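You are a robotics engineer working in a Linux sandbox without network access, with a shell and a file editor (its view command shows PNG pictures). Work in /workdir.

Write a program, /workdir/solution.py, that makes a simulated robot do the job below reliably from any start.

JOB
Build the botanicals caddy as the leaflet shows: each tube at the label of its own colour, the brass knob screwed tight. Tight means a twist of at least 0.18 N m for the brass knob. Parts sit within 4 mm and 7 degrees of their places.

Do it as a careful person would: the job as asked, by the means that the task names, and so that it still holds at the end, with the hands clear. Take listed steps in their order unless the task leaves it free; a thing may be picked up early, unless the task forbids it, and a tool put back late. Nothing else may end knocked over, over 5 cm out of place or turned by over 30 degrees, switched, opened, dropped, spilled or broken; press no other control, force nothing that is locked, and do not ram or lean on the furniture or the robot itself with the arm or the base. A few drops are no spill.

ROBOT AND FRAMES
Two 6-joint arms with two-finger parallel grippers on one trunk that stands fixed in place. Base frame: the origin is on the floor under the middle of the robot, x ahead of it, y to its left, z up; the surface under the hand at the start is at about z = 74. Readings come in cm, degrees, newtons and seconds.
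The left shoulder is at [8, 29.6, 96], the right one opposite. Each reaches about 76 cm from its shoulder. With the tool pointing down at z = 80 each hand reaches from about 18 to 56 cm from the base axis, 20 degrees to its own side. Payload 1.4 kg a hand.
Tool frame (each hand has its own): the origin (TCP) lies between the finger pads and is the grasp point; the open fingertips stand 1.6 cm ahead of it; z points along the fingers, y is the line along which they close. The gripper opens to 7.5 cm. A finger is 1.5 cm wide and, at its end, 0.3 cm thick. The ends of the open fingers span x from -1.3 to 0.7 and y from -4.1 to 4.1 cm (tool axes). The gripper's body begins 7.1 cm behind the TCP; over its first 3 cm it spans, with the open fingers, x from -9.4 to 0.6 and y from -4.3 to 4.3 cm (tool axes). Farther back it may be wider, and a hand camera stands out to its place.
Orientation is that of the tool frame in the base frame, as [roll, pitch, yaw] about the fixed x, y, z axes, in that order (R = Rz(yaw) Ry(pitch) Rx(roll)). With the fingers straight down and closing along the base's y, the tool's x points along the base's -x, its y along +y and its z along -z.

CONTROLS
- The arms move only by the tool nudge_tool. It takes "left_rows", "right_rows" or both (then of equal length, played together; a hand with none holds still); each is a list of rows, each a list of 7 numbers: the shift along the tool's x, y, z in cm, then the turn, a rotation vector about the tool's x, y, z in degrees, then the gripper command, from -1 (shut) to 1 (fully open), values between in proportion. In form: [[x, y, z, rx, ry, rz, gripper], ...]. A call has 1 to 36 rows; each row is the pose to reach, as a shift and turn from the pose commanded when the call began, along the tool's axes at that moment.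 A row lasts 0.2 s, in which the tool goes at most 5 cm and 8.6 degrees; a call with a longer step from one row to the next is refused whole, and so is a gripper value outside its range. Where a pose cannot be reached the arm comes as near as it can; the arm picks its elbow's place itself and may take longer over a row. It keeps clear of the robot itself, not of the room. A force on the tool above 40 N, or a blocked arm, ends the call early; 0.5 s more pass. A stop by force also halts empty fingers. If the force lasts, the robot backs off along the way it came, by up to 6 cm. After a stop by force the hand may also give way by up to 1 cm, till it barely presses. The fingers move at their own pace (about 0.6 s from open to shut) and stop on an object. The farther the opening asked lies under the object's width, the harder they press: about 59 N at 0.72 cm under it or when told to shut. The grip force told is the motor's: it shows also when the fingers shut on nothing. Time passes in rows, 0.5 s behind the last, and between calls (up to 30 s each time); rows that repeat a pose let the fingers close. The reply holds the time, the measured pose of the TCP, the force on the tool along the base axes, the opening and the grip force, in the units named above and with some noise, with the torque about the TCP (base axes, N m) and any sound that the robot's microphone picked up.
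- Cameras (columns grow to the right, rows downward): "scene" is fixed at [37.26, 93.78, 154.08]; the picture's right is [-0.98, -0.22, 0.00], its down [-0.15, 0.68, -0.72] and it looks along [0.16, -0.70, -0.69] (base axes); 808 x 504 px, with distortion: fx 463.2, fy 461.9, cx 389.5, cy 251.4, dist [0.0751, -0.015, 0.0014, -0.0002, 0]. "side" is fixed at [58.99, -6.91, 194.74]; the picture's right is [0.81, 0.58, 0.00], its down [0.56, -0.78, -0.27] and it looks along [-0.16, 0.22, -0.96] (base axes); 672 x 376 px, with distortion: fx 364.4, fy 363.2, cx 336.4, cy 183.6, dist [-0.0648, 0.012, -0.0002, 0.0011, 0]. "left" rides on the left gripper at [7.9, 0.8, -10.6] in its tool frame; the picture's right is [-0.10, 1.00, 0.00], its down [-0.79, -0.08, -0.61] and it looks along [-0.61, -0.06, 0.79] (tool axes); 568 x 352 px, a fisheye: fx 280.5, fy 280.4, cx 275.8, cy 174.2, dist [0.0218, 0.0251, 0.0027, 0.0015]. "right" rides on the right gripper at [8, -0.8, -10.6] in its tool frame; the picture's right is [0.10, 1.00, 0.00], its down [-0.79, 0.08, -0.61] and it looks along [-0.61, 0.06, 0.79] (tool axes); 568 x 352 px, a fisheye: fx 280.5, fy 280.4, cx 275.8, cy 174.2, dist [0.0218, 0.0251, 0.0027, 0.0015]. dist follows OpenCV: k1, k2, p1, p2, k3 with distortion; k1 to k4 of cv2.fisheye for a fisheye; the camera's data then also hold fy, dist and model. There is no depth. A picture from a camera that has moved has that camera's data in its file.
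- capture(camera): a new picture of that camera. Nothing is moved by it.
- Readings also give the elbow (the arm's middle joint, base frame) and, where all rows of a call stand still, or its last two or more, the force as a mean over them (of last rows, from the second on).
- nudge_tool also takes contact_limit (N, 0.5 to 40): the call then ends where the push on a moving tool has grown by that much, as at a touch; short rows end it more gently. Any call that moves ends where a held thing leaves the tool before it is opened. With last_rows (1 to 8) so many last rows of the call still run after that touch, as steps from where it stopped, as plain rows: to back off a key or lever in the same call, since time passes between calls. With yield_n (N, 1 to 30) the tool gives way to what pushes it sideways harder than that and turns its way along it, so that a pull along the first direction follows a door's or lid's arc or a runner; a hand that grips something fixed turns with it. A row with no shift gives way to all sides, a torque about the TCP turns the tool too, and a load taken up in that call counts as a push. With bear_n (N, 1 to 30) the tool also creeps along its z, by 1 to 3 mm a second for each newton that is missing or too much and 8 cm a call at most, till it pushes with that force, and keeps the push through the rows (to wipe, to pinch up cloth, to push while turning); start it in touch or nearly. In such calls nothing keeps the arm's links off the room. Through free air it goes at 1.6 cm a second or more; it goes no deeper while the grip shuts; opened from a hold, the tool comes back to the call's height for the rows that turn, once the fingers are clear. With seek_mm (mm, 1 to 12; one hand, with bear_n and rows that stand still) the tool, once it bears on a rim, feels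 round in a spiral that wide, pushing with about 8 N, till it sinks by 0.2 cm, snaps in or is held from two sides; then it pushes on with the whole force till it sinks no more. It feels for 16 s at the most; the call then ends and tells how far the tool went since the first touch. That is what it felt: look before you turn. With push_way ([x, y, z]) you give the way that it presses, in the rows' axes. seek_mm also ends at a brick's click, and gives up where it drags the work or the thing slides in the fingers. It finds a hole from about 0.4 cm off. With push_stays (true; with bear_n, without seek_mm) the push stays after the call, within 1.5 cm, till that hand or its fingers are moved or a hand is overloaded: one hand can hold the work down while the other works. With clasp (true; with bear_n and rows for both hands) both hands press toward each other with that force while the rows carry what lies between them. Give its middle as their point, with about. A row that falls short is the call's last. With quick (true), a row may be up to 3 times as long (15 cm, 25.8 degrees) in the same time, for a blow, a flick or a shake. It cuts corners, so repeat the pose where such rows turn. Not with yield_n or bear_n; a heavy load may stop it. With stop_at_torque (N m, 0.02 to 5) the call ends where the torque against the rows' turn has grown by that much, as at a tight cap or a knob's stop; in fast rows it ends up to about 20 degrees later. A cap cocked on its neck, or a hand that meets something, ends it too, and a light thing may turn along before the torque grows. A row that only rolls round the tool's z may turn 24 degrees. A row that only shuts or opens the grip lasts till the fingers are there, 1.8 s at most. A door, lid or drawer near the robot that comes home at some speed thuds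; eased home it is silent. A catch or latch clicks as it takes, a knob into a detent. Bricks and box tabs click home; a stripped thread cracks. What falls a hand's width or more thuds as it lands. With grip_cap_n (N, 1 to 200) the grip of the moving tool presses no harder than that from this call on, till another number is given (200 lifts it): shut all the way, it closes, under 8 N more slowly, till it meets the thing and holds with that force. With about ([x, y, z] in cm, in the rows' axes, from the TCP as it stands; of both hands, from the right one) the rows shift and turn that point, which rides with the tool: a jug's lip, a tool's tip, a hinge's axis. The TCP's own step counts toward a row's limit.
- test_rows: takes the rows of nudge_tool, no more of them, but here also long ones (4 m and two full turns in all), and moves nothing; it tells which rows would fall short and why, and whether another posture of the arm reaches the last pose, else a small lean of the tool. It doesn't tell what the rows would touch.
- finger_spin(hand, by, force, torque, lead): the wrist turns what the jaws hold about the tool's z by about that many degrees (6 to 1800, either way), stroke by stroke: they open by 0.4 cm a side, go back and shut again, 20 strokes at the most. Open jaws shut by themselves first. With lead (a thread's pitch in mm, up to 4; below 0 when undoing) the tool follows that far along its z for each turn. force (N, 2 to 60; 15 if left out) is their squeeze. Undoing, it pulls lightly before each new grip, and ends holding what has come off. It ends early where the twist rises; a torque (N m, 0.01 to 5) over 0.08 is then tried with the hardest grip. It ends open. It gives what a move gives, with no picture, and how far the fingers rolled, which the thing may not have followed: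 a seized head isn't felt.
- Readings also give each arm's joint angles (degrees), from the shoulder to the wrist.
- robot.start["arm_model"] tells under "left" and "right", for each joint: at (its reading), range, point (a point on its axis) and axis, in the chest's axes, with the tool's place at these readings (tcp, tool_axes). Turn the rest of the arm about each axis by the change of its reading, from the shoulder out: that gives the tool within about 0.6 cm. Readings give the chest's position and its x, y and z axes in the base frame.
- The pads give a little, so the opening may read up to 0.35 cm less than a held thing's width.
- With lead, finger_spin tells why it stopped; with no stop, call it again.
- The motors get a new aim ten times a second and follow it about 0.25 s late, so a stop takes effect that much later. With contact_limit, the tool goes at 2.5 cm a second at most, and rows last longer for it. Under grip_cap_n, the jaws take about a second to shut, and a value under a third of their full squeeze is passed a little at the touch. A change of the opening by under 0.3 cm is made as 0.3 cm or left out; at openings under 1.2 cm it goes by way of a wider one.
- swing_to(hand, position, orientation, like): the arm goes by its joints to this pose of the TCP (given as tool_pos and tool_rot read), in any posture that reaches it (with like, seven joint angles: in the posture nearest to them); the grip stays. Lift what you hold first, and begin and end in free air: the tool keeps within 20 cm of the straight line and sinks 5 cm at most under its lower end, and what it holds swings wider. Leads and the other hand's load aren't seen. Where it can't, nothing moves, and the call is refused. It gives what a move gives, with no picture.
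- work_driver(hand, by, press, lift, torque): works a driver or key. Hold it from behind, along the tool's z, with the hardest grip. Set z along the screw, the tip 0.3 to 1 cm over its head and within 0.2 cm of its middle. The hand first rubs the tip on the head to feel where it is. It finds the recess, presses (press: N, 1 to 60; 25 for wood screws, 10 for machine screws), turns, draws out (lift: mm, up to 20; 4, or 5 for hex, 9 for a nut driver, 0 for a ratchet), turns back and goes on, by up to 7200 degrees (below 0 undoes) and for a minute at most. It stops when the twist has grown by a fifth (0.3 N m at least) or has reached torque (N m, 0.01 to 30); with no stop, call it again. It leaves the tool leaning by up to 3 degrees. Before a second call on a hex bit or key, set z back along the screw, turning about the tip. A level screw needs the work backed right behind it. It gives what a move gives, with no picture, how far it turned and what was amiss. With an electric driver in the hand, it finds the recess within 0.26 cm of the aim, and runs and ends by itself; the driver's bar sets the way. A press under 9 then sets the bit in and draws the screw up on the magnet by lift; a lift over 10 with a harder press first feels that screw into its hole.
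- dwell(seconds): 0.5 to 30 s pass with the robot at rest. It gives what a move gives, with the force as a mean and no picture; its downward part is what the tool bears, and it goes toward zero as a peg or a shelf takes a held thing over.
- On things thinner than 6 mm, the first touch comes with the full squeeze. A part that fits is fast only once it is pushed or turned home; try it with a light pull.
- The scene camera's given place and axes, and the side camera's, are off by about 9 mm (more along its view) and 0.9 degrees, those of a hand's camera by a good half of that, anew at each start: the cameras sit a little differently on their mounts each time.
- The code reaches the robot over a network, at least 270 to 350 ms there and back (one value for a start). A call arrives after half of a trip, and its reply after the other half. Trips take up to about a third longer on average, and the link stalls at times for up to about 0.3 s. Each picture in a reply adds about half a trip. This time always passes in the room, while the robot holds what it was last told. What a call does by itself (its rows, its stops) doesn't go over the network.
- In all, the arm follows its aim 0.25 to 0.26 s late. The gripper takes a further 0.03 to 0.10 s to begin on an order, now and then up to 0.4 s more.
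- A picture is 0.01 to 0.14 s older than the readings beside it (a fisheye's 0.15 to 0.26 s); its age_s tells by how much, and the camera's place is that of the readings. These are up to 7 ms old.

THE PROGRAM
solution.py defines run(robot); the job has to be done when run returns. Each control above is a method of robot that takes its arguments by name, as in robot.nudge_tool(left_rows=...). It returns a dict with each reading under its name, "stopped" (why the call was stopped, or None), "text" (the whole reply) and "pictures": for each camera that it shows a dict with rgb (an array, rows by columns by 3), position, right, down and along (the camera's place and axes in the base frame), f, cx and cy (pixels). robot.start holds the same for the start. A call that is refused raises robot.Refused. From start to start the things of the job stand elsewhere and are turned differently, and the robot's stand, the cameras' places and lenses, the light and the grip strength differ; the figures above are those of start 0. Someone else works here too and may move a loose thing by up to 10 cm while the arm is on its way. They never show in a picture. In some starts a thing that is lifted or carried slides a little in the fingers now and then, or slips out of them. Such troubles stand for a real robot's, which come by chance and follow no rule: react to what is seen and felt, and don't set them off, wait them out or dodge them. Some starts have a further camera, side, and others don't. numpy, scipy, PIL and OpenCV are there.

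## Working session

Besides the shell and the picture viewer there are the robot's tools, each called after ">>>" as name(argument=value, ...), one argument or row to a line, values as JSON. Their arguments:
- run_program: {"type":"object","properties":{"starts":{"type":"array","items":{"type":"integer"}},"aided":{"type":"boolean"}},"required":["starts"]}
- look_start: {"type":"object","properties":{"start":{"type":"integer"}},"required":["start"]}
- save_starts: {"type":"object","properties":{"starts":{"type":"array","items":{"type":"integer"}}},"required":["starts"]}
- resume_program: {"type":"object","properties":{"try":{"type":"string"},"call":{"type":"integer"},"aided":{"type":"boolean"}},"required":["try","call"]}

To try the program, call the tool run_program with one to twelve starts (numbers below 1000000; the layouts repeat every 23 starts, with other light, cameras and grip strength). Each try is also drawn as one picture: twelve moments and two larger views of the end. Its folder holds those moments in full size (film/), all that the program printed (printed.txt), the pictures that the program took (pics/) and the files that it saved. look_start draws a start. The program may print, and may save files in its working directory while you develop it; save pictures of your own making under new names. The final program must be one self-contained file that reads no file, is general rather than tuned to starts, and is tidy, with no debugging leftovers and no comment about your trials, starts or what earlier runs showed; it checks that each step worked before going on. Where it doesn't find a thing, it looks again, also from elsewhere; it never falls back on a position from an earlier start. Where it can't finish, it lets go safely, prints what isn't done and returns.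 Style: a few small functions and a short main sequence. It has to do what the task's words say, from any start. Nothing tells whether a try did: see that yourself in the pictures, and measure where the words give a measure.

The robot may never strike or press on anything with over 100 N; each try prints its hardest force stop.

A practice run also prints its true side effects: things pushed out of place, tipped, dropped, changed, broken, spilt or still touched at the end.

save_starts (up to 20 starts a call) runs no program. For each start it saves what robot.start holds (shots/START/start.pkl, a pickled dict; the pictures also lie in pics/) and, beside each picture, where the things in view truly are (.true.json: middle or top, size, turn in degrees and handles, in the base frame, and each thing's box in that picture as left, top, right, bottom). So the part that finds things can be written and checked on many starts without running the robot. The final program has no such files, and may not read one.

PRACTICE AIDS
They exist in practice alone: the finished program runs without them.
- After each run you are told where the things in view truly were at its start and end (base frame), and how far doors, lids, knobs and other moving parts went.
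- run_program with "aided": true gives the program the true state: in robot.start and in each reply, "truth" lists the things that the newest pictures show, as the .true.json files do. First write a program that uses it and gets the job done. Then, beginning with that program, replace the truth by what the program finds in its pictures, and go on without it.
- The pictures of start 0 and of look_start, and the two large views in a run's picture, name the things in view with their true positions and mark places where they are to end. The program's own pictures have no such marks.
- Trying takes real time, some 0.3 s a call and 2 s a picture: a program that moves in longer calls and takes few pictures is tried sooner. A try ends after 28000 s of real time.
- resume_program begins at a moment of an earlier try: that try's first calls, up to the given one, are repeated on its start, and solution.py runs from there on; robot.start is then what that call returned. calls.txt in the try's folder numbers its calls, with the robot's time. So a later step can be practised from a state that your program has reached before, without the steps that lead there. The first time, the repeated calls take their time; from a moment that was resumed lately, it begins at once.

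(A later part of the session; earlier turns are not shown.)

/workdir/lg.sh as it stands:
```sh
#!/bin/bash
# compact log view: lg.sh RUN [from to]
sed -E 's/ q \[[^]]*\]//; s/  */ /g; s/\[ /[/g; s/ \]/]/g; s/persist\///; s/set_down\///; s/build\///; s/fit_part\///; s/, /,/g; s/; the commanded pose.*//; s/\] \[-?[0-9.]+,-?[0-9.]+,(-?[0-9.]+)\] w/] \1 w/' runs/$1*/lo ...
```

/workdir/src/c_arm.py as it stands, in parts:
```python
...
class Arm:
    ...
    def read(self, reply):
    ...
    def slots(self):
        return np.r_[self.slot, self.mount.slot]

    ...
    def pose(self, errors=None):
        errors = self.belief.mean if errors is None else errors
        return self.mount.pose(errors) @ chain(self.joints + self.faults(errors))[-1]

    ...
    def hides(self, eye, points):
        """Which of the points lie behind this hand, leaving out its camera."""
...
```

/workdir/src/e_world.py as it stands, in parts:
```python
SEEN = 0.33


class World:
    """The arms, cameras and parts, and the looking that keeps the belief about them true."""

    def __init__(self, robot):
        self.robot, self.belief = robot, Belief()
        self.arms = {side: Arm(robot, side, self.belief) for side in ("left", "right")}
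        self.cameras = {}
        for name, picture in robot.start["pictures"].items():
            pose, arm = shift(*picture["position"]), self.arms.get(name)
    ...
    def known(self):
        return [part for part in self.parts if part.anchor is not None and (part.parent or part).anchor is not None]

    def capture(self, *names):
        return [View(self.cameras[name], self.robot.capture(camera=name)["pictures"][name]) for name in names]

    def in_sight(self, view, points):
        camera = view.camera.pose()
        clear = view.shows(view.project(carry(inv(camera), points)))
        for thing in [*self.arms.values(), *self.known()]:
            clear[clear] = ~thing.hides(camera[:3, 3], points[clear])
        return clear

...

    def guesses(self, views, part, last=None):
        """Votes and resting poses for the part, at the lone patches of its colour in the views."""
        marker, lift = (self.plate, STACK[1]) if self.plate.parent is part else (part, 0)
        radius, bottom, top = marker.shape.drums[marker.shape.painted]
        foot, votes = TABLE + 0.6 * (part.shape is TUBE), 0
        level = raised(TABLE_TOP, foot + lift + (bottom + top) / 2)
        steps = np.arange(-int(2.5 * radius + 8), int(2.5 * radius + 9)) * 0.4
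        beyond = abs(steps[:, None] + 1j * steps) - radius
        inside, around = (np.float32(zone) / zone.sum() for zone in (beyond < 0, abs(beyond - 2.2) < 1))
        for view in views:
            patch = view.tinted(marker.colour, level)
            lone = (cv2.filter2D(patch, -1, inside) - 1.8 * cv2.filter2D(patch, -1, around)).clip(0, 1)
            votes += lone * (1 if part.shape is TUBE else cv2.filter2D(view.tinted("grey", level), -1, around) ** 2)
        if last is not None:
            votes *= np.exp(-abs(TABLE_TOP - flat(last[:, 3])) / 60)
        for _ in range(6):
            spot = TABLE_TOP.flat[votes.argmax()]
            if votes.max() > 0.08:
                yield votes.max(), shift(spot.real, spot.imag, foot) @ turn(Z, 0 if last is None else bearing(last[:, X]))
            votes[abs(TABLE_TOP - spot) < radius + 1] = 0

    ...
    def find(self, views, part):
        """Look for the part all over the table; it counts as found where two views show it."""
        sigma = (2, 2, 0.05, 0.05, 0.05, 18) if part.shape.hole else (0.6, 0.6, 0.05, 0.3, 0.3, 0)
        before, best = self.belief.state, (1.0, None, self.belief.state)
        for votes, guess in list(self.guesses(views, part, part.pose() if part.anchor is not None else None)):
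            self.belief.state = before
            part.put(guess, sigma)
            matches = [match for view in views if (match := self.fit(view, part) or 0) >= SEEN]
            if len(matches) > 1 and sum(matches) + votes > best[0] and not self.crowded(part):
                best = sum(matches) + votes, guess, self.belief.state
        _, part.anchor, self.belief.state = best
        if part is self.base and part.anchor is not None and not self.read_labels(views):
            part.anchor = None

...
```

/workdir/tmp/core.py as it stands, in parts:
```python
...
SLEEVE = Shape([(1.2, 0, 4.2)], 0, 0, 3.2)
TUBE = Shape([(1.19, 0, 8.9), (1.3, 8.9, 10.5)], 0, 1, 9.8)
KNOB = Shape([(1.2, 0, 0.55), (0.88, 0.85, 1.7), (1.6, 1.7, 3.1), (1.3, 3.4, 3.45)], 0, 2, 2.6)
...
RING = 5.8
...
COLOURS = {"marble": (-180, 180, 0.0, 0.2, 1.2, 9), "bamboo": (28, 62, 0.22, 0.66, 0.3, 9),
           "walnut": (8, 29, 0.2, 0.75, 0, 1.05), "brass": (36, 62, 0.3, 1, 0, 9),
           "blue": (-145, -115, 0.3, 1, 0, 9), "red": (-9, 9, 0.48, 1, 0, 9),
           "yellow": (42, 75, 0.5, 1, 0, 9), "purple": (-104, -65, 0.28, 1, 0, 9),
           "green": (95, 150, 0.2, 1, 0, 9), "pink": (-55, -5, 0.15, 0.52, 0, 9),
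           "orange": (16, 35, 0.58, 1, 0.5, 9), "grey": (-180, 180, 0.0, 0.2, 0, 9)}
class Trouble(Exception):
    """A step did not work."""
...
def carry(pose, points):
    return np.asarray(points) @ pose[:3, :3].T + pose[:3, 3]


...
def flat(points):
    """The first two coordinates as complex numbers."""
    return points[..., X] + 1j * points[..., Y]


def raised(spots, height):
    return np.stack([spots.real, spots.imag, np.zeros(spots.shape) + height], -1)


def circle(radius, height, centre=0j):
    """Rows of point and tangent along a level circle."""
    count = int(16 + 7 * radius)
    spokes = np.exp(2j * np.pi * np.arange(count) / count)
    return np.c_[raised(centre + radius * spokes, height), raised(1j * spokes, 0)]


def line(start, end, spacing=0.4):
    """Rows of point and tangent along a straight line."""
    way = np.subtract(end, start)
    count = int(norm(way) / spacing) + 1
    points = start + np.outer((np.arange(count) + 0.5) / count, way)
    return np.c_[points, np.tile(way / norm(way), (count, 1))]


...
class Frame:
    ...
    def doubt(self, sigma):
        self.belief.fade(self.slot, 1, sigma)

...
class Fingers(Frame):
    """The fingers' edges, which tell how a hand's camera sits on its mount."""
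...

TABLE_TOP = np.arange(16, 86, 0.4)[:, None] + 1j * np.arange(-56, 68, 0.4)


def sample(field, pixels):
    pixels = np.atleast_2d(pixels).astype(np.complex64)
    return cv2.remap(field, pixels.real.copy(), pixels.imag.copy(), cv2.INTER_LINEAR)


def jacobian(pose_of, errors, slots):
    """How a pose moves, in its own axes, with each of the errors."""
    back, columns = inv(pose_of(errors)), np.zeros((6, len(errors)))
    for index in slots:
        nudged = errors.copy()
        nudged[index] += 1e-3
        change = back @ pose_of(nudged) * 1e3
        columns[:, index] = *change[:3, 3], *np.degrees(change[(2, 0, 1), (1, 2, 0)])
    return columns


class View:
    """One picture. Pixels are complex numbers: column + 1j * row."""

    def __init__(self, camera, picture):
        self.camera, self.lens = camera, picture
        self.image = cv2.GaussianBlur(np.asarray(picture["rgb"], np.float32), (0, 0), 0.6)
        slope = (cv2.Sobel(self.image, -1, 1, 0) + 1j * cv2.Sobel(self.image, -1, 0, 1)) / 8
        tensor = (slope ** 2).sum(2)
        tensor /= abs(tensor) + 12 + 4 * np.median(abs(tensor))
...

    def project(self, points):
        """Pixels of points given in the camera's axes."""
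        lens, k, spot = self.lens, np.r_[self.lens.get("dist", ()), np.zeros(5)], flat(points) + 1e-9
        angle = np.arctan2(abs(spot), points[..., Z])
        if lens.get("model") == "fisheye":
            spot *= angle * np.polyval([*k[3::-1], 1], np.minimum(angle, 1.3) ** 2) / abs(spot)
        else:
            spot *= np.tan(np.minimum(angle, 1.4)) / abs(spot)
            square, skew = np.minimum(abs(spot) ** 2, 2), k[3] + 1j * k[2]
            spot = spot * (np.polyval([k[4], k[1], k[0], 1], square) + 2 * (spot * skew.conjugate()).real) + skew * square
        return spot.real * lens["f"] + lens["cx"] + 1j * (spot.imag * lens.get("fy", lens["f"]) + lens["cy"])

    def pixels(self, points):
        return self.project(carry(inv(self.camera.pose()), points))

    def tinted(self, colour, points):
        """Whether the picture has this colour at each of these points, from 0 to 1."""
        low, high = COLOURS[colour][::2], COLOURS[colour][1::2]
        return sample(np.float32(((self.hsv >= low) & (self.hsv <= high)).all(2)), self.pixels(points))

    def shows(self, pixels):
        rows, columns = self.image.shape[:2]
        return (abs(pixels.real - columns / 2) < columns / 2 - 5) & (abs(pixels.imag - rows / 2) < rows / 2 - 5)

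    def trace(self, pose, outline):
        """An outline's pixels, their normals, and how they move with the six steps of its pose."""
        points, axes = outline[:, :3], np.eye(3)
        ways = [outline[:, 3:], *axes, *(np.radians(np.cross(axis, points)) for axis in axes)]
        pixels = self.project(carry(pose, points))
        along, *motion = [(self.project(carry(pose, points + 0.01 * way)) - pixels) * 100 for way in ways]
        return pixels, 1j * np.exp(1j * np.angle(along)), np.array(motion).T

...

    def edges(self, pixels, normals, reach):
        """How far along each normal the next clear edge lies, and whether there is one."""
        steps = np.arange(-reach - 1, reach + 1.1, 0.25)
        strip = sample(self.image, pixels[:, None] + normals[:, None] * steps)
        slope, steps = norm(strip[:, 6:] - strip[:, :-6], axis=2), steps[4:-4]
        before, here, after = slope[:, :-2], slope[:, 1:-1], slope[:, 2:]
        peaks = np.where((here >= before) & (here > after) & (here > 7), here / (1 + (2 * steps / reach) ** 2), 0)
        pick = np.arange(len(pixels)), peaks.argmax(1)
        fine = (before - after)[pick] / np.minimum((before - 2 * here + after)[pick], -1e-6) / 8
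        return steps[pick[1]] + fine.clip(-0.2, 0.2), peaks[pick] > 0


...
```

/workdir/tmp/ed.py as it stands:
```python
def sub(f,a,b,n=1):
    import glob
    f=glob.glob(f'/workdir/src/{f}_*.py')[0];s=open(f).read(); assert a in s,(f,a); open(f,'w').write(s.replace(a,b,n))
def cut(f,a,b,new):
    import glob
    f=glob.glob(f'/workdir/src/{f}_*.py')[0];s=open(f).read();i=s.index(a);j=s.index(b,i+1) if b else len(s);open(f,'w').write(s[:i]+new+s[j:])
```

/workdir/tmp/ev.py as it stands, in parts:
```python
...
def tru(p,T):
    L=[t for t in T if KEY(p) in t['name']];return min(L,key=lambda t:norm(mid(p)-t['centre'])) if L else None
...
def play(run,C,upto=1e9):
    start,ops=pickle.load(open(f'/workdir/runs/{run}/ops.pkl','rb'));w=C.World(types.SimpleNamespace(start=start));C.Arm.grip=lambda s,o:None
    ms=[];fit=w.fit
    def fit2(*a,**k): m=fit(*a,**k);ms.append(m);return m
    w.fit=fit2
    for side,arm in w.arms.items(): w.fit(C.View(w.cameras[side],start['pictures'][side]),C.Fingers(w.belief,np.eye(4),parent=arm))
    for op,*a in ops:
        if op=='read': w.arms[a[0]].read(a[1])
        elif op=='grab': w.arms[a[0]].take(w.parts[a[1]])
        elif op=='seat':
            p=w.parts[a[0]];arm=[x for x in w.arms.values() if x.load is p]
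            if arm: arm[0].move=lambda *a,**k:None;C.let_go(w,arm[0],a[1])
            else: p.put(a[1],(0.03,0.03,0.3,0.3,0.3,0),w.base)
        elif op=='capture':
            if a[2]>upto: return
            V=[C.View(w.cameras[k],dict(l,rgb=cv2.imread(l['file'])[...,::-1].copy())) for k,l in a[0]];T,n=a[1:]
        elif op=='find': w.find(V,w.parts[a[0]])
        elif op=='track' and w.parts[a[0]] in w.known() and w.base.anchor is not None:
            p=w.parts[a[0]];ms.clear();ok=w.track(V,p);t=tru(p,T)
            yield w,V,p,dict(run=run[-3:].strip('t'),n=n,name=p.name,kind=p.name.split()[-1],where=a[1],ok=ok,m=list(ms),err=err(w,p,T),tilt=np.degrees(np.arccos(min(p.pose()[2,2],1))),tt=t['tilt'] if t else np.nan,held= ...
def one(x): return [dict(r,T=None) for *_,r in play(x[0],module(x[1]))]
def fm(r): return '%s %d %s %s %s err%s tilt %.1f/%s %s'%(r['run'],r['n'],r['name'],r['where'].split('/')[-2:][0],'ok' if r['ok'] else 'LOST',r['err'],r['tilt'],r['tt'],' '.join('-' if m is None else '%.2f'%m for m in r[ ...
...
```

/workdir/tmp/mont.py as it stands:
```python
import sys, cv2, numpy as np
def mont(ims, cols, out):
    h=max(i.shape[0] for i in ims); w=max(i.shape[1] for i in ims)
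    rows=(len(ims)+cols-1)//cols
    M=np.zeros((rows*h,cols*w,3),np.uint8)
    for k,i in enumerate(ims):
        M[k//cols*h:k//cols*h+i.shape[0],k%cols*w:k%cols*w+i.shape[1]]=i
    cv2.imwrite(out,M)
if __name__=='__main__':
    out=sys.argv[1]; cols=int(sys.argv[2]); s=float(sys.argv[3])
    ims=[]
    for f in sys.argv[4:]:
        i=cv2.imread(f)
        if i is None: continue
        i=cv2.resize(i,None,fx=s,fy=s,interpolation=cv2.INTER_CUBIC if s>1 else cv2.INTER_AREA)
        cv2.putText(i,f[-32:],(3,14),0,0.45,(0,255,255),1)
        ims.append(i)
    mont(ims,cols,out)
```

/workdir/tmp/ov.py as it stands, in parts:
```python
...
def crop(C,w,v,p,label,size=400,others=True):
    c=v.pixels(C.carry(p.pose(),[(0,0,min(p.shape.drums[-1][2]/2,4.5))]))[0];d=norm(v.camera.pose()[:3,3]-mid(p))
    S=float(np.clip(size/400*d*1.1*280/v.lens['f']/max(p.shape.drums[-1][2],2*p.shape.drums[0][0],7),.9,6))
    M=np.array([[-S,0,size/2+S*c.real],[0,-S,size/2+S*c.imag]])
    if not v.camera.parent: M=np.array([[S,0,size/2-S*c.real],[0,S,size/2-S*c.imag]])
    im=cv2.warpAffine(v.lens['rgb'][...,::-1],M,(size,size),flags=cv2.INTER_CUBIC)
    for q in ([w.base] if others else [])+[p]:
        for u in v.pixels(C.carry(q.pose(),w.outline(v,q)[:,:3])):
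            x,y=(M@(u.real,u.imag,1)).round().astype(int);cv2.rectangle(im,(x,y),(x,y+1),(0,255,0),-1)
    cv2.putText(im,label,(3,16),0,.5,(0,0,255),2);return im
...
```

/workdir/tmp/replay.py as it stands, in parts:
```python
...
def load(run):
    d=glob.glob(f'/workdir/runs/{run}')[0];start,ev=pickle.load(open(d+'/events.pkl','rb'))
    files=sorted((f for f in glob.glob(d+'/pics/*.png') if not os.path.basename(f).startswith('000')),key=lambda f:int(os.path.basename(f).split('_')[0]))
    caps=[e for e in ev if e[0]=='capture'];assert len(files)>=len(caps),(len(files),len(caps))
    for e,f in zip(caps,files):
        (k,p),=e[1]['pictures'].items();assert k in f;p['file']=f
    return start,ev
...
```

```bash
cd /workdir/tmp; python3 - <<'E'
from ed import *
sub('a','(1.19, 0, 8.9), (1.3, 8.9, 10.5)','(1.0, 0.25, 7.9), (1.3, 8.9, 10.5)')
cut('d','def jacobian(','class View','''def twists(frame):
    """How a frame shifts and turns, in the base frame, with each of the errors."""
    errors, back = frame.belief.mean, inv(frame.pose())
    columns = np.zeros((6, len(errors)))
    for index in frame.slots():
        change = frame.pose(errors + 1e-4 * (np.arange(len(errors)) == index)) @ back * 1e4
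        columns[:, index] = change[(0, 1, 2, 2, 0, 1), (3, 3, 3, 1, 2, 0)]
    return columns


''')
cut('d','    def project(','    def tinted(','''    def pixels(self, points):
        points = carry(inv(self.camera.pose()), points)
        lens, k, spot = self.lens, np.r_[self.lens.get("dist", ()), np.zeros(5)], flat(points) + 1e-9
        angle = np.arctan2(abs(spot), points[..., Z])
        if lens.get("model") == "fisheye":
            spot *= angle * np.polyval([*k[3::-1], 1], np.minimum(angle, 1.3) ** 2) / abs(spot)
        else:
            spot *= np.tan(np.minimum(angle, 1.4)) / abs(spot)
            square, skew = np.minimum(abs(spot) ** 2, 2), k[3] + 1j * k[2]
            spot *= np.polyval([k[4], k[1], k[0], 1], square) + 2 * (spot * skew.conjugate()).real
            spot += skew * square
        return spot.real * lens["f"] + lens["cx"] + 1j * (spot.imag * lens.get("fy", lens["f"]) + lens["cy"])

''')
cut('d','    def trace(','    def edges(','''    def trace(self, outline):
        """An outline's pixels, their normals, and how they move as it shifts and turns."""
        points, tangents = outline[:, :3], outline[:, 3:]
        pixels, *nudged = self.pixels(points + 0.01 * np.eye(4, 3, -1)[:, None])
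        slopes = (nudged - pixels).T * 100
        return pixels, 1j * np.exp(1j * np.angle((slopes * tangents).sum(1))), np.c_[slopes, np.cross(points, slopes)]

    def match(self, pixels, normals, blur=0.5):
        """How well the picture's edges run along each of these pixels, from -1 to 1."""
        return (flat(sample(cv2.GaussianBlur(self.grain, (0, 0), blur), pixels)) / normals ** 2).real

    def search(self, pixels, normals, motion, weights):
        """The likeliest step, in standard deviations of each motion, that lays the pixels on edges."""
        some = slice(0, None, len(pixels) // 300 + 1)
        pixels, normals, motion, weights = pixels[some], normals[some], motion[some], weights[some] * some.step
        _, sizes, modes = np.linalg.svd(np.r_[motion.real, motion.imag] / np.sqrt(len(pixels)), False)
        sizes, modes, chance, best = sizes[:8] + 1e-3, modes[:8], np.random.default_rng(0), np.zeros((1, 8))
        radius = 1.4 * sizes[0]
        while radius > 0.6:
            count, blur = 4000 if radius > 6 else 800, max(radius / 7, 0.7)
            tries = best[np.arange(count) % len(best)]
            tries[len(best):] += chance.normal(size=(count - len(best), 8)) * np.minimum(radius / sizes, 1.4)
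            score = self.match(pixels + tries @ (modes @ motion.T), normals, blur) @ weights * np.hypot(1, blur)
            best = tries[np.argsort(STIFFNESS * (tries ** 2).sum(1) - score)[:40]]
            radius *= 0.55
        return best[0] @ modes

''')
sub('d','''np.arange(-56, 68, 0.4)
''','''np.arange(-56, 68, 0.4)
STIFFNESS = 0.15  # matched edges that an error of one standard deviation has to gain
SEEN = 0.3  # the share of its edges that a part has to show
''')
sub('e','SEEN = 0.33\n\n\n','')
cut('e','    def in_sight(','    def guesses(','''    def caddy(self):
        return [part for part in self.known() if self.base in (part, part.parent)]

    def in_sight(self, view, points):
        eye, clear = view.camera.pose()[:3, 3], view.shows(view.pixels(points))
        for thing in [*self.arms.values(), *self.known()]:
            clear[clear] = ~thing.hides(eye, points[clear])
        return clear

    def outline(self, view, parts):
        """The visible edges of these parts, and for each point the number of its part."""
        edges = [part.outline((inv(part.pose()) @ view.camera.pose())[:3, 3]) for part in parts]
        owners = np.repeat(range(len(parts)), [len(rows) for rows in edges])
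        edges = np.vstack([np.c_[carry(part.pose(), rows[:, :3]), rows[:, 3:] @ part.pose()[:3, :3].T]
                           for part, rows in zip(parts, edges)])
        clear = self.in_sight(view, edges[:, :3]) | isinstance(parts[0], Fingers)
        return edges[clear], owners[clear]

    def paint(self, view, part):
        """How far the part shows its own colour where it is thought to be, from 0 to 1."""
        if part not in self.parts[1:] or part.parent not in (None, self.base):
            return 1
        radius, bottom, top = part.shape.drums[part.shape.painted]
        middle = (bottom + top) / 2
        spots = circle(4, top) if radius > RING else np.r_[circle(0.6 * radius, top), circle(radius, middle)]
        spots, centre = carry(part.pose(), spots[:, :3]), carry(part.pose(), (0, 0, middle))
        spots = spots[self.in_sight(view, spots)]
        return min(3 * view.tinted(part.colour, 0.7 * spots + 0.3 * centre).mean(), 1) if len(spots) > 3 else 0.7

    def fit(self, view, parts):
        """Fit the parts together to the view; the belief takes the fit in only where it is good.

        Tells the share of their edges that match and the weight of that evidence, or zeros.
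        """
        prior, cov = self.belief.state
        sizes, modes = np.linalg.eigh(cov)
        root = (modes * np.sqrt(abs(sizes)))[:, sizes > 1e-8]
        effects = (np.array([twists(part) for part in parts]) - twists(view.camera)) @ root
        for reach in (None, 2.5, 2.0, 1.5):
            outline, owners = self.outline(view, parts)
            if len(outline) < 15:
                break
            pixels, normals, motion = view.trace(outline)
            scale = abs(motion[:, :3]).mean(1)
            weights = np.minimum(scale / 25, 25 / np.bincount(owners)[owners])
            motion = np.vstack([motion[owners == index] @ effect for index, effect in enumerate(effects)])
            if reach is None:
                step = view.search(pixels, normals, motion, weights)
            else:
                offsets, found = view.edges(pixels, normals, reach)
                slopes = (motion / normals[:, None]).real
                trust = weights * found / (1 + (2.5 * offsets / reach) ** 2) / (0.4 + 0.02 * scale) ** 2
                spread = inv(np.eye(len(step)) + slopes.T * trust @ slopes)
                step = spread @ (slopes.T * trust) @ (offsets + slopes @ step)
            self.belief.mean = prior + root @ step
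        else:
            evidence = view.match(pixels, normals)[0] @ weights * self.paint(view, parts[0]) - STIFFNESS * step @ step
            if evidence >= SEEN * weights.sum():
                self.belief.cov = root @ spread @ root.T
                return evidence / weights.sum(), evidence
        self.belief.mean = prior
        return 0, 0

    def track(self, views, parts, drift=None):
        """Follow parts of which the first may have shifted, and tell whether they are seen."""
        loose = parts[0].parent if parts[0].parent not in (None, self.base) else parts[0]
        drift = SLIDE if loose is not parts[0] else drift or NUDGE
        before, tries = self.belief.state, []
        for share, handicap, order in ((0.04, 0, 1), (1, 2, 1), (1, 2, -1))[:len(views) + 1]:
            self.belief.state = before
            loose.doubt(np.multiply(drift, share))
            evidence = sum(self.fit(view, parts)[1] for view in views[::order])
            if evidence:
                tries.append((evidence - handicap, self.belief.state))
        _, self.belief.state = max(tries, key=lambda entry: entry[0], default=(0, before))
        return bool(tries)

    def look(self, cameras, *groups):
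        """Take pictures and follow each group of parts in them."""
        views = self.capture(*cameras)
        for parts in groups:
            if not self.track(views, parts):
                raise Trouble(f"the {parts[0].name} is not where it should be")

''')
sub('e','class World:','''NUDGE = (0.5, 0.5, 0, 0, 0, 2.5)
SLIDE = (0.6, 0.12, 0.6, 1.25, 6, 1.25)


class World:''')
sub('e','''[match for view in views if (match := self.fit(view, part) or 0) >= SEEN]''','''[match for view in views if (match := self.fit(view, [part])[0])]''')
s=open('ev.py').read()
s=s.replace("ms.append(m)","ms.append(m[0])").replace("C.Fingers(w.belief,np.eye(4),parent=arm))","[C.Fingers(w.belief,np.eye(4),parent=arm)])")
s=s.replace("""            p=w.parts[a[0]];ms.clear();ok=w.track(V,p);t=tru(p,T)
""","""            p=w.parts[a[0]];ms.clear();g=[p]
            if p is w.plate and p.parent is w.base and 'enter' in a[1]: continue
            if p is w.base:
                nx=ops[i+1];g=[q for q in w.caddy() if not(nx[0]=='track' and q is w.parts[nx[1]] and 'enter' not in a[1])]
            ok=w.track(V,g,*([(.5,.5,.5,4,4,2.5)] if p.parent is w.base else []));t=tru(p,T)
""").replace("for op,*a in ops:","for i,(op,*a) in enumerate(ops):")
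open('ev.py','w').write(s)
s=open('ov.py').read()
s=s.replace("""    for q in ([w.base] if others else [])+[p]:
        for u in v.pixels(C.carry(q.pose(),w.outline(v,q)[:,:3])):""","""    if 1:
        for u in v.pixels(w.outline(v,(w.caddy() if others else [])+[p])[0][:,:3]):""")
open('ov.py','w').write(s)
E
export OMP_NUM_THREADS=1; time python3 ev.py -v
```

```text
    56 141 sleeve enter ok err[-0.08  0.23  0.1 ] tilt 1.6/8 0.77 0.59 0.83 0.67 0.58 0.80
    57 45 sleeve enter ok err[0.84 0.41 0.28] tilt 3.0/0 0.87 0.00 0.87 0.00 0.65 0.45
    57 66 guide plate enter ok err[ 0.32  0.63 -0.1 ] tilt 0.4/0 0.75 0.60 0.77 0.61 0.65 0.68
held | sl xy 0.25/0.93 z +0.06~0.07 t 2.5 | pl xy 0.29/0.71 z +0.04~0.08 t 0.4 | tu xy 0.11/0.21 z -0.04~0.07 t 0.8 | kn xy 0.09/0.18 z +0.03~0.05 t 1.3
    57 52 sleeve set_down ok err[0.72 0.57 0.03] tilt 0.3/0 0.55 0.00 0.82 0.00 0.59 0.33
    57 75 guide plate set_down ok err[ 0.22  0.54 -0.28] tilt 0.2/0 0.53 0.56 0.72 0.47 0.67 0.53
    49 332 orange tube set_down ok err[-0.26 -0.18  0.1 ] tilt 1.2/0 0.00 0.52 0.00 0.57 0.57 0.00
    57 196 purple tube set_down ok err[ 0.14 -0.08 -0.68] tilt 1.4/9 0.32 0.00 0.41 0.00 0.00 0.41
    60 201 red tube set_down ok err[ 0.05  0.22 -0.16] tilt 0.8/0 0.47 0.53 0.50 0.51 0.59 0.43
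    60 298 yellow tube set_down ok err[ 0.1   0.2  -0.23] tilt 1.5/0 0.31 0.46 0.34 0.46 0.50 0.00
seated | sl xy 0.28/0.92 z -0.02~0.02 t 0.6 | pl xy 0.27/0.58 z -0.03~0.11 t 0.2 | tu xy 0.13/0.31 z -0.09~0.11 t 1.8 | kn xy 0.10/0.11 z +0.03~0.02 t 0.8
lost 6 49:14:bas 49:20:bas 56:72:gui 57:79:sle 57:85:sle 62:184:yel
real	2m47.762s
user	5m17.067s
sys	0m4.706s
```

```bash
cd /workdir/tmp; export OMP_NUM_THREADS=1; python3 - <<'E'
from ev import *
for r in pickle.load(open('last.pkl','rb')):
    if r['run']=='57' and r['n']<90 and r['kind']!='tube': print(fm(r))
E
python3 ov.py 010s57:42:base 010s57:45 010s57:196 010s62:184 010s49:332
```

```text
57 8 base take_bearing ok err[-0.14 -0.23 -0.  ] tilt 0.0/0 0.69 0.70
57 10 base take_bearing ok err[-0.1  -0.26 -0.  ] tilt 0.0/0 0.76 0.76
57 12 base take_bearing ok err[-0.1  -0.26 -0.  ] tilt 0.0/0 0.74 0.74
57 14 base take_bearing ok err[-0.09 -0.27 -0.  ] tilt 0.0/0 0.69 0.69
57 17 base take_bearing ok err[-0.32 -0.26  0.  ] tilt 0.0/0 0.75 0.76
57 19 base take_bearing ok err[-0.26 -0.21  0.  ] tilt 0.0/0 0.76 0.77
57 21 base take_bearing ok err[-0.22 -0.17  0.  ] tilt 0.0/0 0.76 0.76
57 23 base take_bearing ok err[-0.22 -0.18  0.  ] tilt 0.0/0 0.74 0.74
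57 30 base take_stock ok err[-0.2  -0.19  0.  ] tilt 0.0/0 0.79 0.44 0.72 0.79 0.79 0.44 0.72 0.79 0.80 0.72 0.43 0.79
57 33 sleeve pick_up ok err[ 0.16  0.08 -0.09] tilt 0.1/0 0.76 0.79
57 35 sleeve pick_up ok err[ 0.21  0.1  -0.11] tilt 0.1/0 0.68 0.70
57 42 base set_down ok err[-0.86 -0.76  0.06] tilt 0.0/0 0.00 0.73 0.39 0.67 0.75 0.00
57 42 sleeve set_down ok err[0.9  0.38 0.38] tilt 4.1/1 0.71 0.00 0.87 0.00 0.67 0.32
57 45 base enter ok err[-0.84 -0.73  0.06] tilt 0.0/0 0.00 0.72 0.50 0.00 0.72 0.00
57 45 sleeve enter ok err[0.84 0.41 0.28] tilt 3.0/0 0.87 0.00 0.87 0.00 0.65 0.45
57 52 base set_down ok err[-0.82 -0.76  0.06] tilt 0.0/0 0.31 0.70 0.66 0.32 0.71 0.00
57 52 sleeve set_down ok err[0.72 0.57 0.03] tilt 0.3/0 0.55 0.00 0.82 0.00 0.59 0.33
57 54 guide plate pick_up ok err[ 0.57  0.57 -0.  ] tilt 0.0/0 0.83 0.85
57 56 guide plate pick_up ok err[0.53 0.6  0.  ] tilt 0.0/0 0.80 0.82
57 63 base set_down ok err[-0.84 -1.05  0.06] tilt 0.0/0 0.00 0.32 0.45 0.00 0.45 0.00
57 63 guide plate set_down ok err[ 0.39  0.72 -0.13] tilt 1.2/1 0.77 0.48 0.78 0.49 0.66 0.57
57 66 base enter ok err[-0.76 -0.97  0.06] tilt 0.0/0 0.34 0.49 0.61 0.36 0.49 0.33
57 66 guide plate enter ok err[ 0.32  0.63 -0.1 ] tilt 0.4/0 0.75 0.60 0.77 0.61 0.65 0.68
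57 75 base set_down ok err[-0.76 -0.96  0.07] tilt 0.0/0 0.00 0.60 0.54 0.00 0.60 0.00
57 75 guide plate set_down ok err[ 0.22  0.54 -0.28] tilt 0.2/0 0.53 0.56 0.72 0.47 0.67 0.53
57 77 sleeve pick_up ok err[ 0.55  0.67 -0.13] tilt 0.1/0 0.69 0.70
57 79 sleeve pick_up LOST err[ 1.95 -6.33 -0.13] tilt 0.1/0 0.00 0.00
57 85 base persist ok err[-0.3  -0.45  0.08] tilt 0.0/0 0.48 0.55 0.60 0.54 0.61 0.66 0.61 0.64 0.58 0.61 0.66 0.66
57 85 sleeve persist LOST err[ 1.56 -6.88 -0.14] tilt 0.1/0 0.00 0.00 0.00 0.00 0.00 0.00 0.00 0.00 0.00 0.00 0.00 0.00
57 85 knob persist ok err[ 0.18  0.17 -0.14] tilt 0.1/0 0.74 0.80 0.00 0.51 0.74 0.80 0.00 0.51 0.58 0.00 0.75 0.73
57 88 sleeve pick_up ok err[ 0.09  0.17 -0.13] tilt 0.2/0 0.72 0.76
```

View /workdir/tmp/a.png

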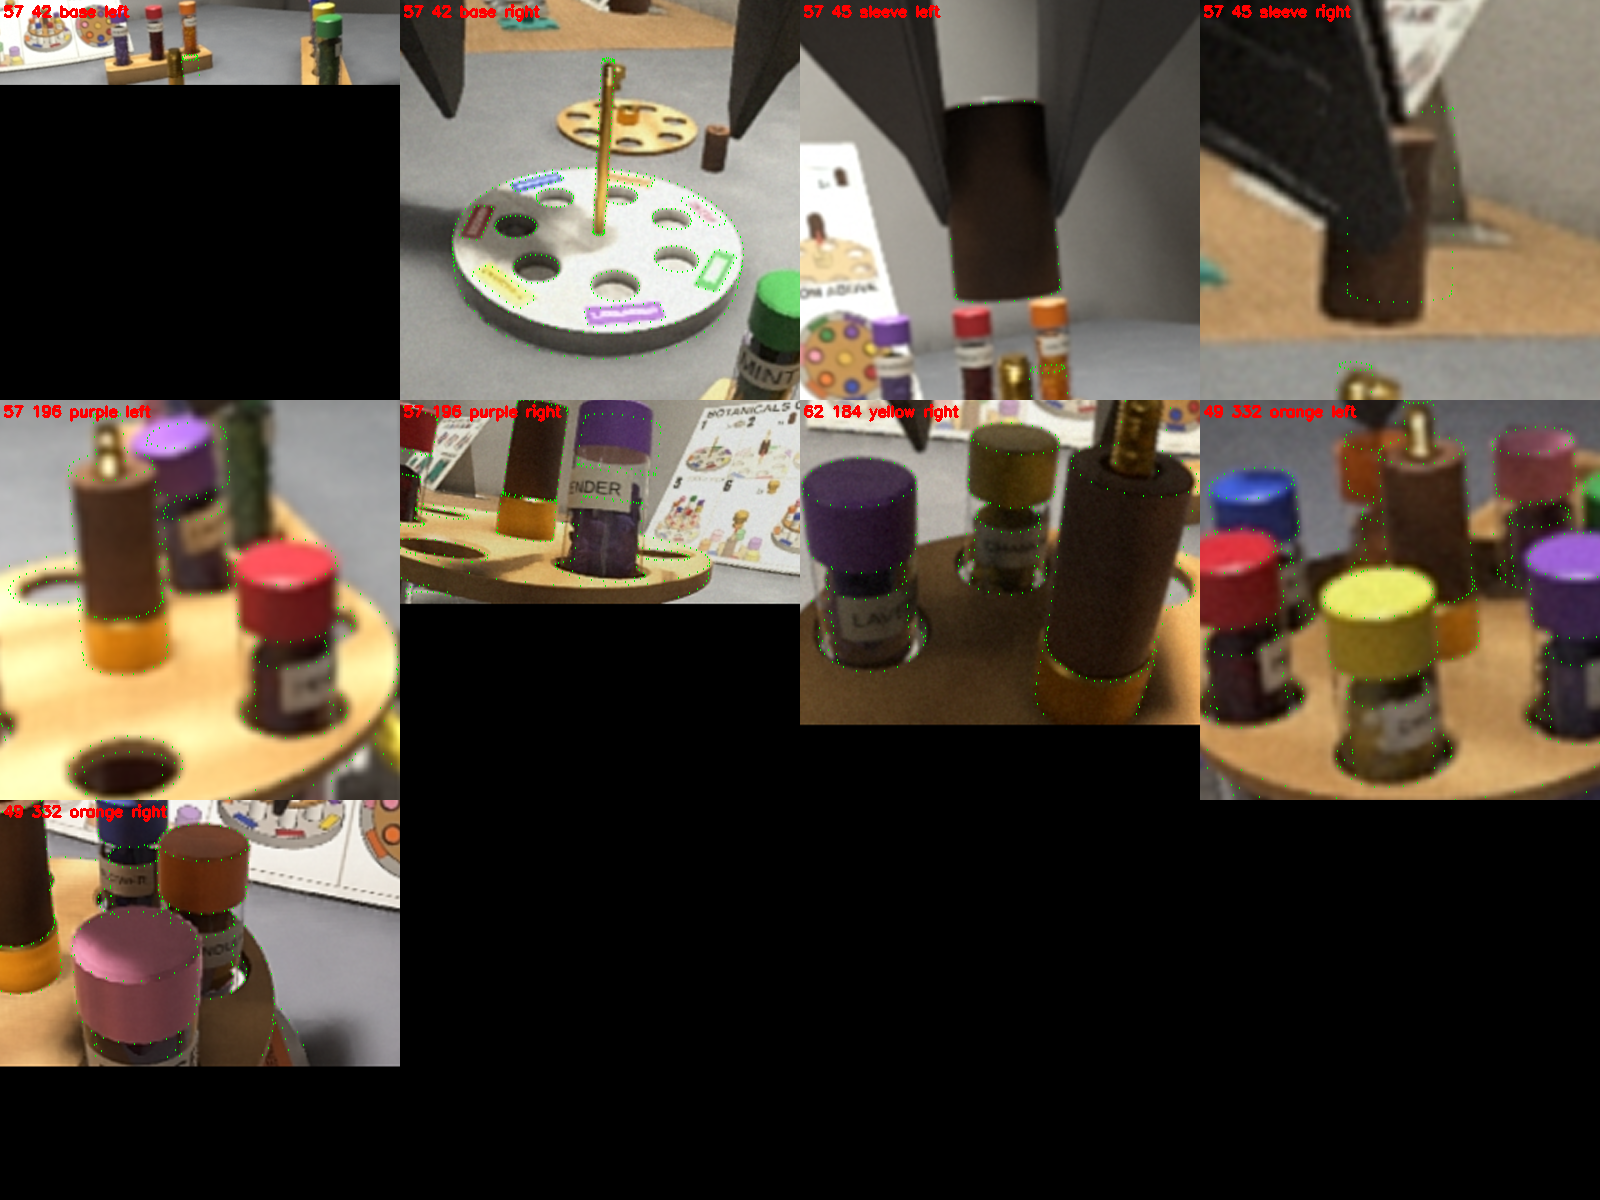

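```bash
cd /workdir/tmp; python3 - <<'E'
from ed import *
sub('a','''    """Rows of point and tangent along a level circle."""''','''    """A level circle in short pieces, as rows of middle and extent."""''')
sub('a','raised(1j * spokes, 0)]','raised(2j * np.pi * radius * spokes / count, 0)]')
sub('a','''    """Rows of point and tangent along a straight line."""''','''    """A straight line in short pieces, as rows of middle and extent."""''')
sub('a','np.tile(way / norm(way), (count, 1))','np.tile(way / count, (count, 1))')
cut('d','    def trace(','    def match(','''    def trace(self, outline):
        """An outline's pixels, its pieces' extents, and how the pixels move as it shifts and turns."""
        points, extents = outline[:, :3], outline[:, 3:]
        pixels, *nudged = self.pixels(points + 0.01 * np.eye(4, 3, -1)[:, None])
        slopes = (nudged - pixels).T * 100
        return pixels, (slopes * extents).sum(1), np.c_[slopes, np.cross(points, slopes)]

''')
sub('e','''            pixels, normals, motion = view.trace(outline)
            scale = abs(motion[:, :3]).mean(1)
            weights = np.minimum(scale / 25, 25 / np.bincount(owners)[owners])
''','''            pixels, extents, motion = view.trace(outline)
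            normals, scale = 1j * np.exp(1j * np.angle(extents)), abs(motion[:, :3]).mean(1)
            weights = abs(extents) / np.sqrt(40 + np.bincount(owners, abs(extents)))[owners]
''')
sub('e','evidence >= SEEN * weights.sum():','evidence >= SEEN * weights.sum() + 0.5:')
sub('d','SEEN = 0.3 ','SEEN = 0.28 ')
cut('d','    def tinted(','        return sample(np.float32','''    def tinted(self, colour, points, fade=1.0):
        """Whether the picture has this colour, perhaps faded, at each of these points, from 0 to 1."""
        low, high = np.multiply(COLOURS[colour][::2], (1, fade, fade ** 3)), COLOURS[colour][1::2]
''')
sub('e','0.7 * spots + 0.3 * centre).mean()','0.7 * spots + 0.3 * centre, 0.7).mean()')
E
export OMP_NUM_THREADS=1; python3 ev.py -v; python3 ev.py -v 'STIFFNESS = 0.15=>STIFFNESS = 0.25'
```

```text
held | sl xy 0.11/0.16 z +0.02~0.04 t 0.7 | pl xy 0.11/0.14 z +0.04~0.05 t 0.3 | tu xy 0.10/0.16 z -0.05~0.07 t 0.7 | kn xy 0.09/0.16 z +0.03~0.03 t 1.4
    49 157 red tube set_down ok err[ 0.09 -0.2  -0.02] tilt 2.4/0 0.55 0.62 0.59 0.69 0.65 0.59
    49 332 orange tube set_down ok err[-0.25 -0.17  0.12] tilt 1.2/0 0.00 0.54 0.00 0.57 0.57 0.00
    56 332 yellow tube set_down ok err[-0.06 -0.27  0.01] tilt 2.7/0 0.00 0.47 0.42 0.48 0.51 0.41
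    60 201 red tube set_down ok err[ 0.04  0.23 -0.15] tilt 0.8/0 0.47 0.51 0.49 0.51 0.62 0.39
    60 298 yellow tube set_down ok err[-0.03  0.32 -0.21] tilt 2.8/0 0.00 0.52 0.36 0.47 0.50 0.00
seated | sl xy 0.10/0.15 z -0.03~0.02 t 0.5 | pl xy 0.13/0.21 z +0.03~0.01 t 0.2 | tu xy 0.14/0.32 z -0.05~0.07 t 1.3 | kn xy 0.10/0.10 z +0.06~0.01 t 0.9
lost 5 49:14:bas 49:20:bas 56:72:gui 57:79:sle 57:85:sle
held | sl xy 0.11/0.17 z +0.02~0.04 t 0.7 | pl xy 0.11/0.15 z +0.04~0.05 t 0.3 | tu xy 0.10/0.20 z -0.05~0.06 t 0.7 | kn xy 0.09/0.16 z +0.04~0.04 t 1.3
    49 214 purple tube set_down ok err[ 0.18  0.19 -0.1 ] tilt 1.3/0 0.39 0.59 0.47 0.63 0.67 0.36
    49 332 orange tube set_down ok err[-0.23 -0.15  0.1 ] tilt 1.1/0 0.00 0.56 0.00 0.59 0.59 0.00
    56 332 yellow tube set_down ok err[-0.12 -0.28  0.09] tilt 1.4/0 0.00 0.47 0.39 0.47 0.51 0.33
    57 196 purple tube set_down ok err[ 0.05 -0.06 -0.53] tilt 3.3/9 0.00 0.00 0.42 0.32 0.00 0.42
    60 201 red tube set_down ok err[ 0.03  0.22 -0.14] tilt 0.8/0 0.47 0.48 0.49 0.49 0.62 0.37
    60 298 yellow tube set_down ok err[-0.02  0.28 -0.21] tilt 2.6/0 0.00 0.51 0.34 0.47 0.52 0.00
seated | sl xy 0.10/0.16 z -0.03~0.02 t 0.5 | pl xy 0.13/0.22 z +0.03~0.01 t 0.2 | tu xy 0.14/0.30 z -0.07~0.10 t 1.4 | kn xy 0.09/0.10 z +0.06~0.01 t 0.8
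lost 5 49:14:bas 49:20:bas 56:72:gui 57:79:sle 57:85:sle
```

```bash
cd /workdir; for r in 60 68; do ./lg.sh 010_start$r | grep -E "tighten/stroke [0-9]" | awk '{printf "%s ",$(NF-2)}'; echo; done; ./lg.sh 010_start60 466 480; cd tmp; python3 - <<'E'
from ev import *
R=pickle.load(open('last.pkl','rb'))
for run in sorted({r['run'] for r in R}):
    print(run,[np.mean([r['err'] for r in R if r['run']==run and r['held'] and 'enter' in r['where'] and (r['kind']=='tube')==k],0) for k in (0,1)])
E
```

```text
0.15 0.13 0.1 0.05 0.11 0.12 0.07 0.12 0.08 0.11 0.1 0.11 0.09 0.11 0.12 0.03 0.05 0.11 0.06 0.11 0.15 0.07 0.08 0.2 0.64 0.88 
0.02 0.11 0.09 0.03 0.11 0.09 0.1 0.1 0.11 0.14 0.13 0.11 0.09 0.13 0.1 0.12 0.13 0.13 0.09 0.11 0.29 0.03 -0.14 0.01 -0.02 -0.01 0.05 -0.03 0.1 0.07 
 466 1048.9 l tighten/stroke/grip 1 [58.4 -5.8 89.1] F [-4.9,2.0,-1.0] 0.07 w 4.98
 467 1054.1 l tighten/stroke/move 22 [57.6 -6.7 89.4] miss [0.03 -0.05 0.11] F [-4.8,5.2,0.6] -0.04 w 4.98
 468 1055.9 l tighten/stroke/grip 1 [57.7 -6.9 89.4] F [-0.5,0.7,1.0] -0.02 w 3.09
 469 1061.0 l tighten/stroke 19 [58.6 -5.8 89.3] miss [0.6 0.32 0.12] F [-2.1,0.7,-0.7] 0.2 w 3.09
 470 1062.2 l tighten/stroke/grip 1 [58.5 -5.8 89.2] F [-5.6,1.9,-0.9] 0.03 w 4.98
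 471 1067.5 l tighten/stroke/move 22 [57.6 -6.8 89.3] miss [0.01 -0.04 -0.08] F [-4.3,6.2,-0.1] -0.07 w 4.98
 472 1069.3 l tighten/stroke/grip 1 [57.7 -7. 89.3] F [-3.0,4.1,-0.8] 0.01 w 3.09
 473 1074.4 l tighten/stroke 19 [58.5 -5.6 89.2] miss [0.56 0.52 0.1] F [-4.9,-0.4,-0.4] 0.64 w 3.09
 474 1075.7 l tighten/stroke/grip 1 [58.2 -5.9 89.5] F [-4.8,1.7,-0.5] 0.08 w 4.98
 475 1081.0 l tighten/stroke/move 22 [57.7 -6.7 89.4] miss [0.07 0. 0.1] F [-6.6,7.1,-0.6] -0.02 w 4.98
 476 1082.7 l tighten/stroke/grip 1 [57.7 -7. 89.4] F [-2.0,3.4,-0.2] -0.05 w 3.09
 477 1087.8 l tighten/stroke 19 [58.6 -5.8 89.2] miss [0.6 0.31 0.06] F [-8.8,1.8,0.5] 0.88 w 3.09
 478 1089.1 l tighten/stroke/grip 1 [58.3 -6. 89.5] F [-3.5,1.1,0.9] 0.08 w 4.98
 479 1091.1 l tighten/move 6 [58.4 -6. 92.3] miss [0.06 -0.03 -0.3] F [-0.3,-0.4,-2.2] 0.06 w 4.98
 480 1091.1 track base LOST - - at [58.06 -6.6 81.1] tilt 0.1 | err [-1.24 -0.7 0.] tt 0 yawerr -2.1
 480 1091.1 TROUBLE the base is not where it should be
49 [array([0.08, 0.02, 0.01]), array([ 0.05,  0.02, -0.05])]
56 [array([0.01, 0.04, 0.05]), array([ 0.02, -0.03, -0.06])]
57 [array([-0.  ,  0.08,  0.  ]), array([ 0.03,  0.05, -0.06])]
60 [array([0.01, 0.11, 0.09]), array([-0.01,  0.09, -0.04])]
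62 [array([ 0.06, -0.06,  0.02]), array([ 0.04, -0.04, -0.06])]
68 [array([ 0.02, -0.02,  0.  ]), array([-0.04, -0.05, -0.03])]
```

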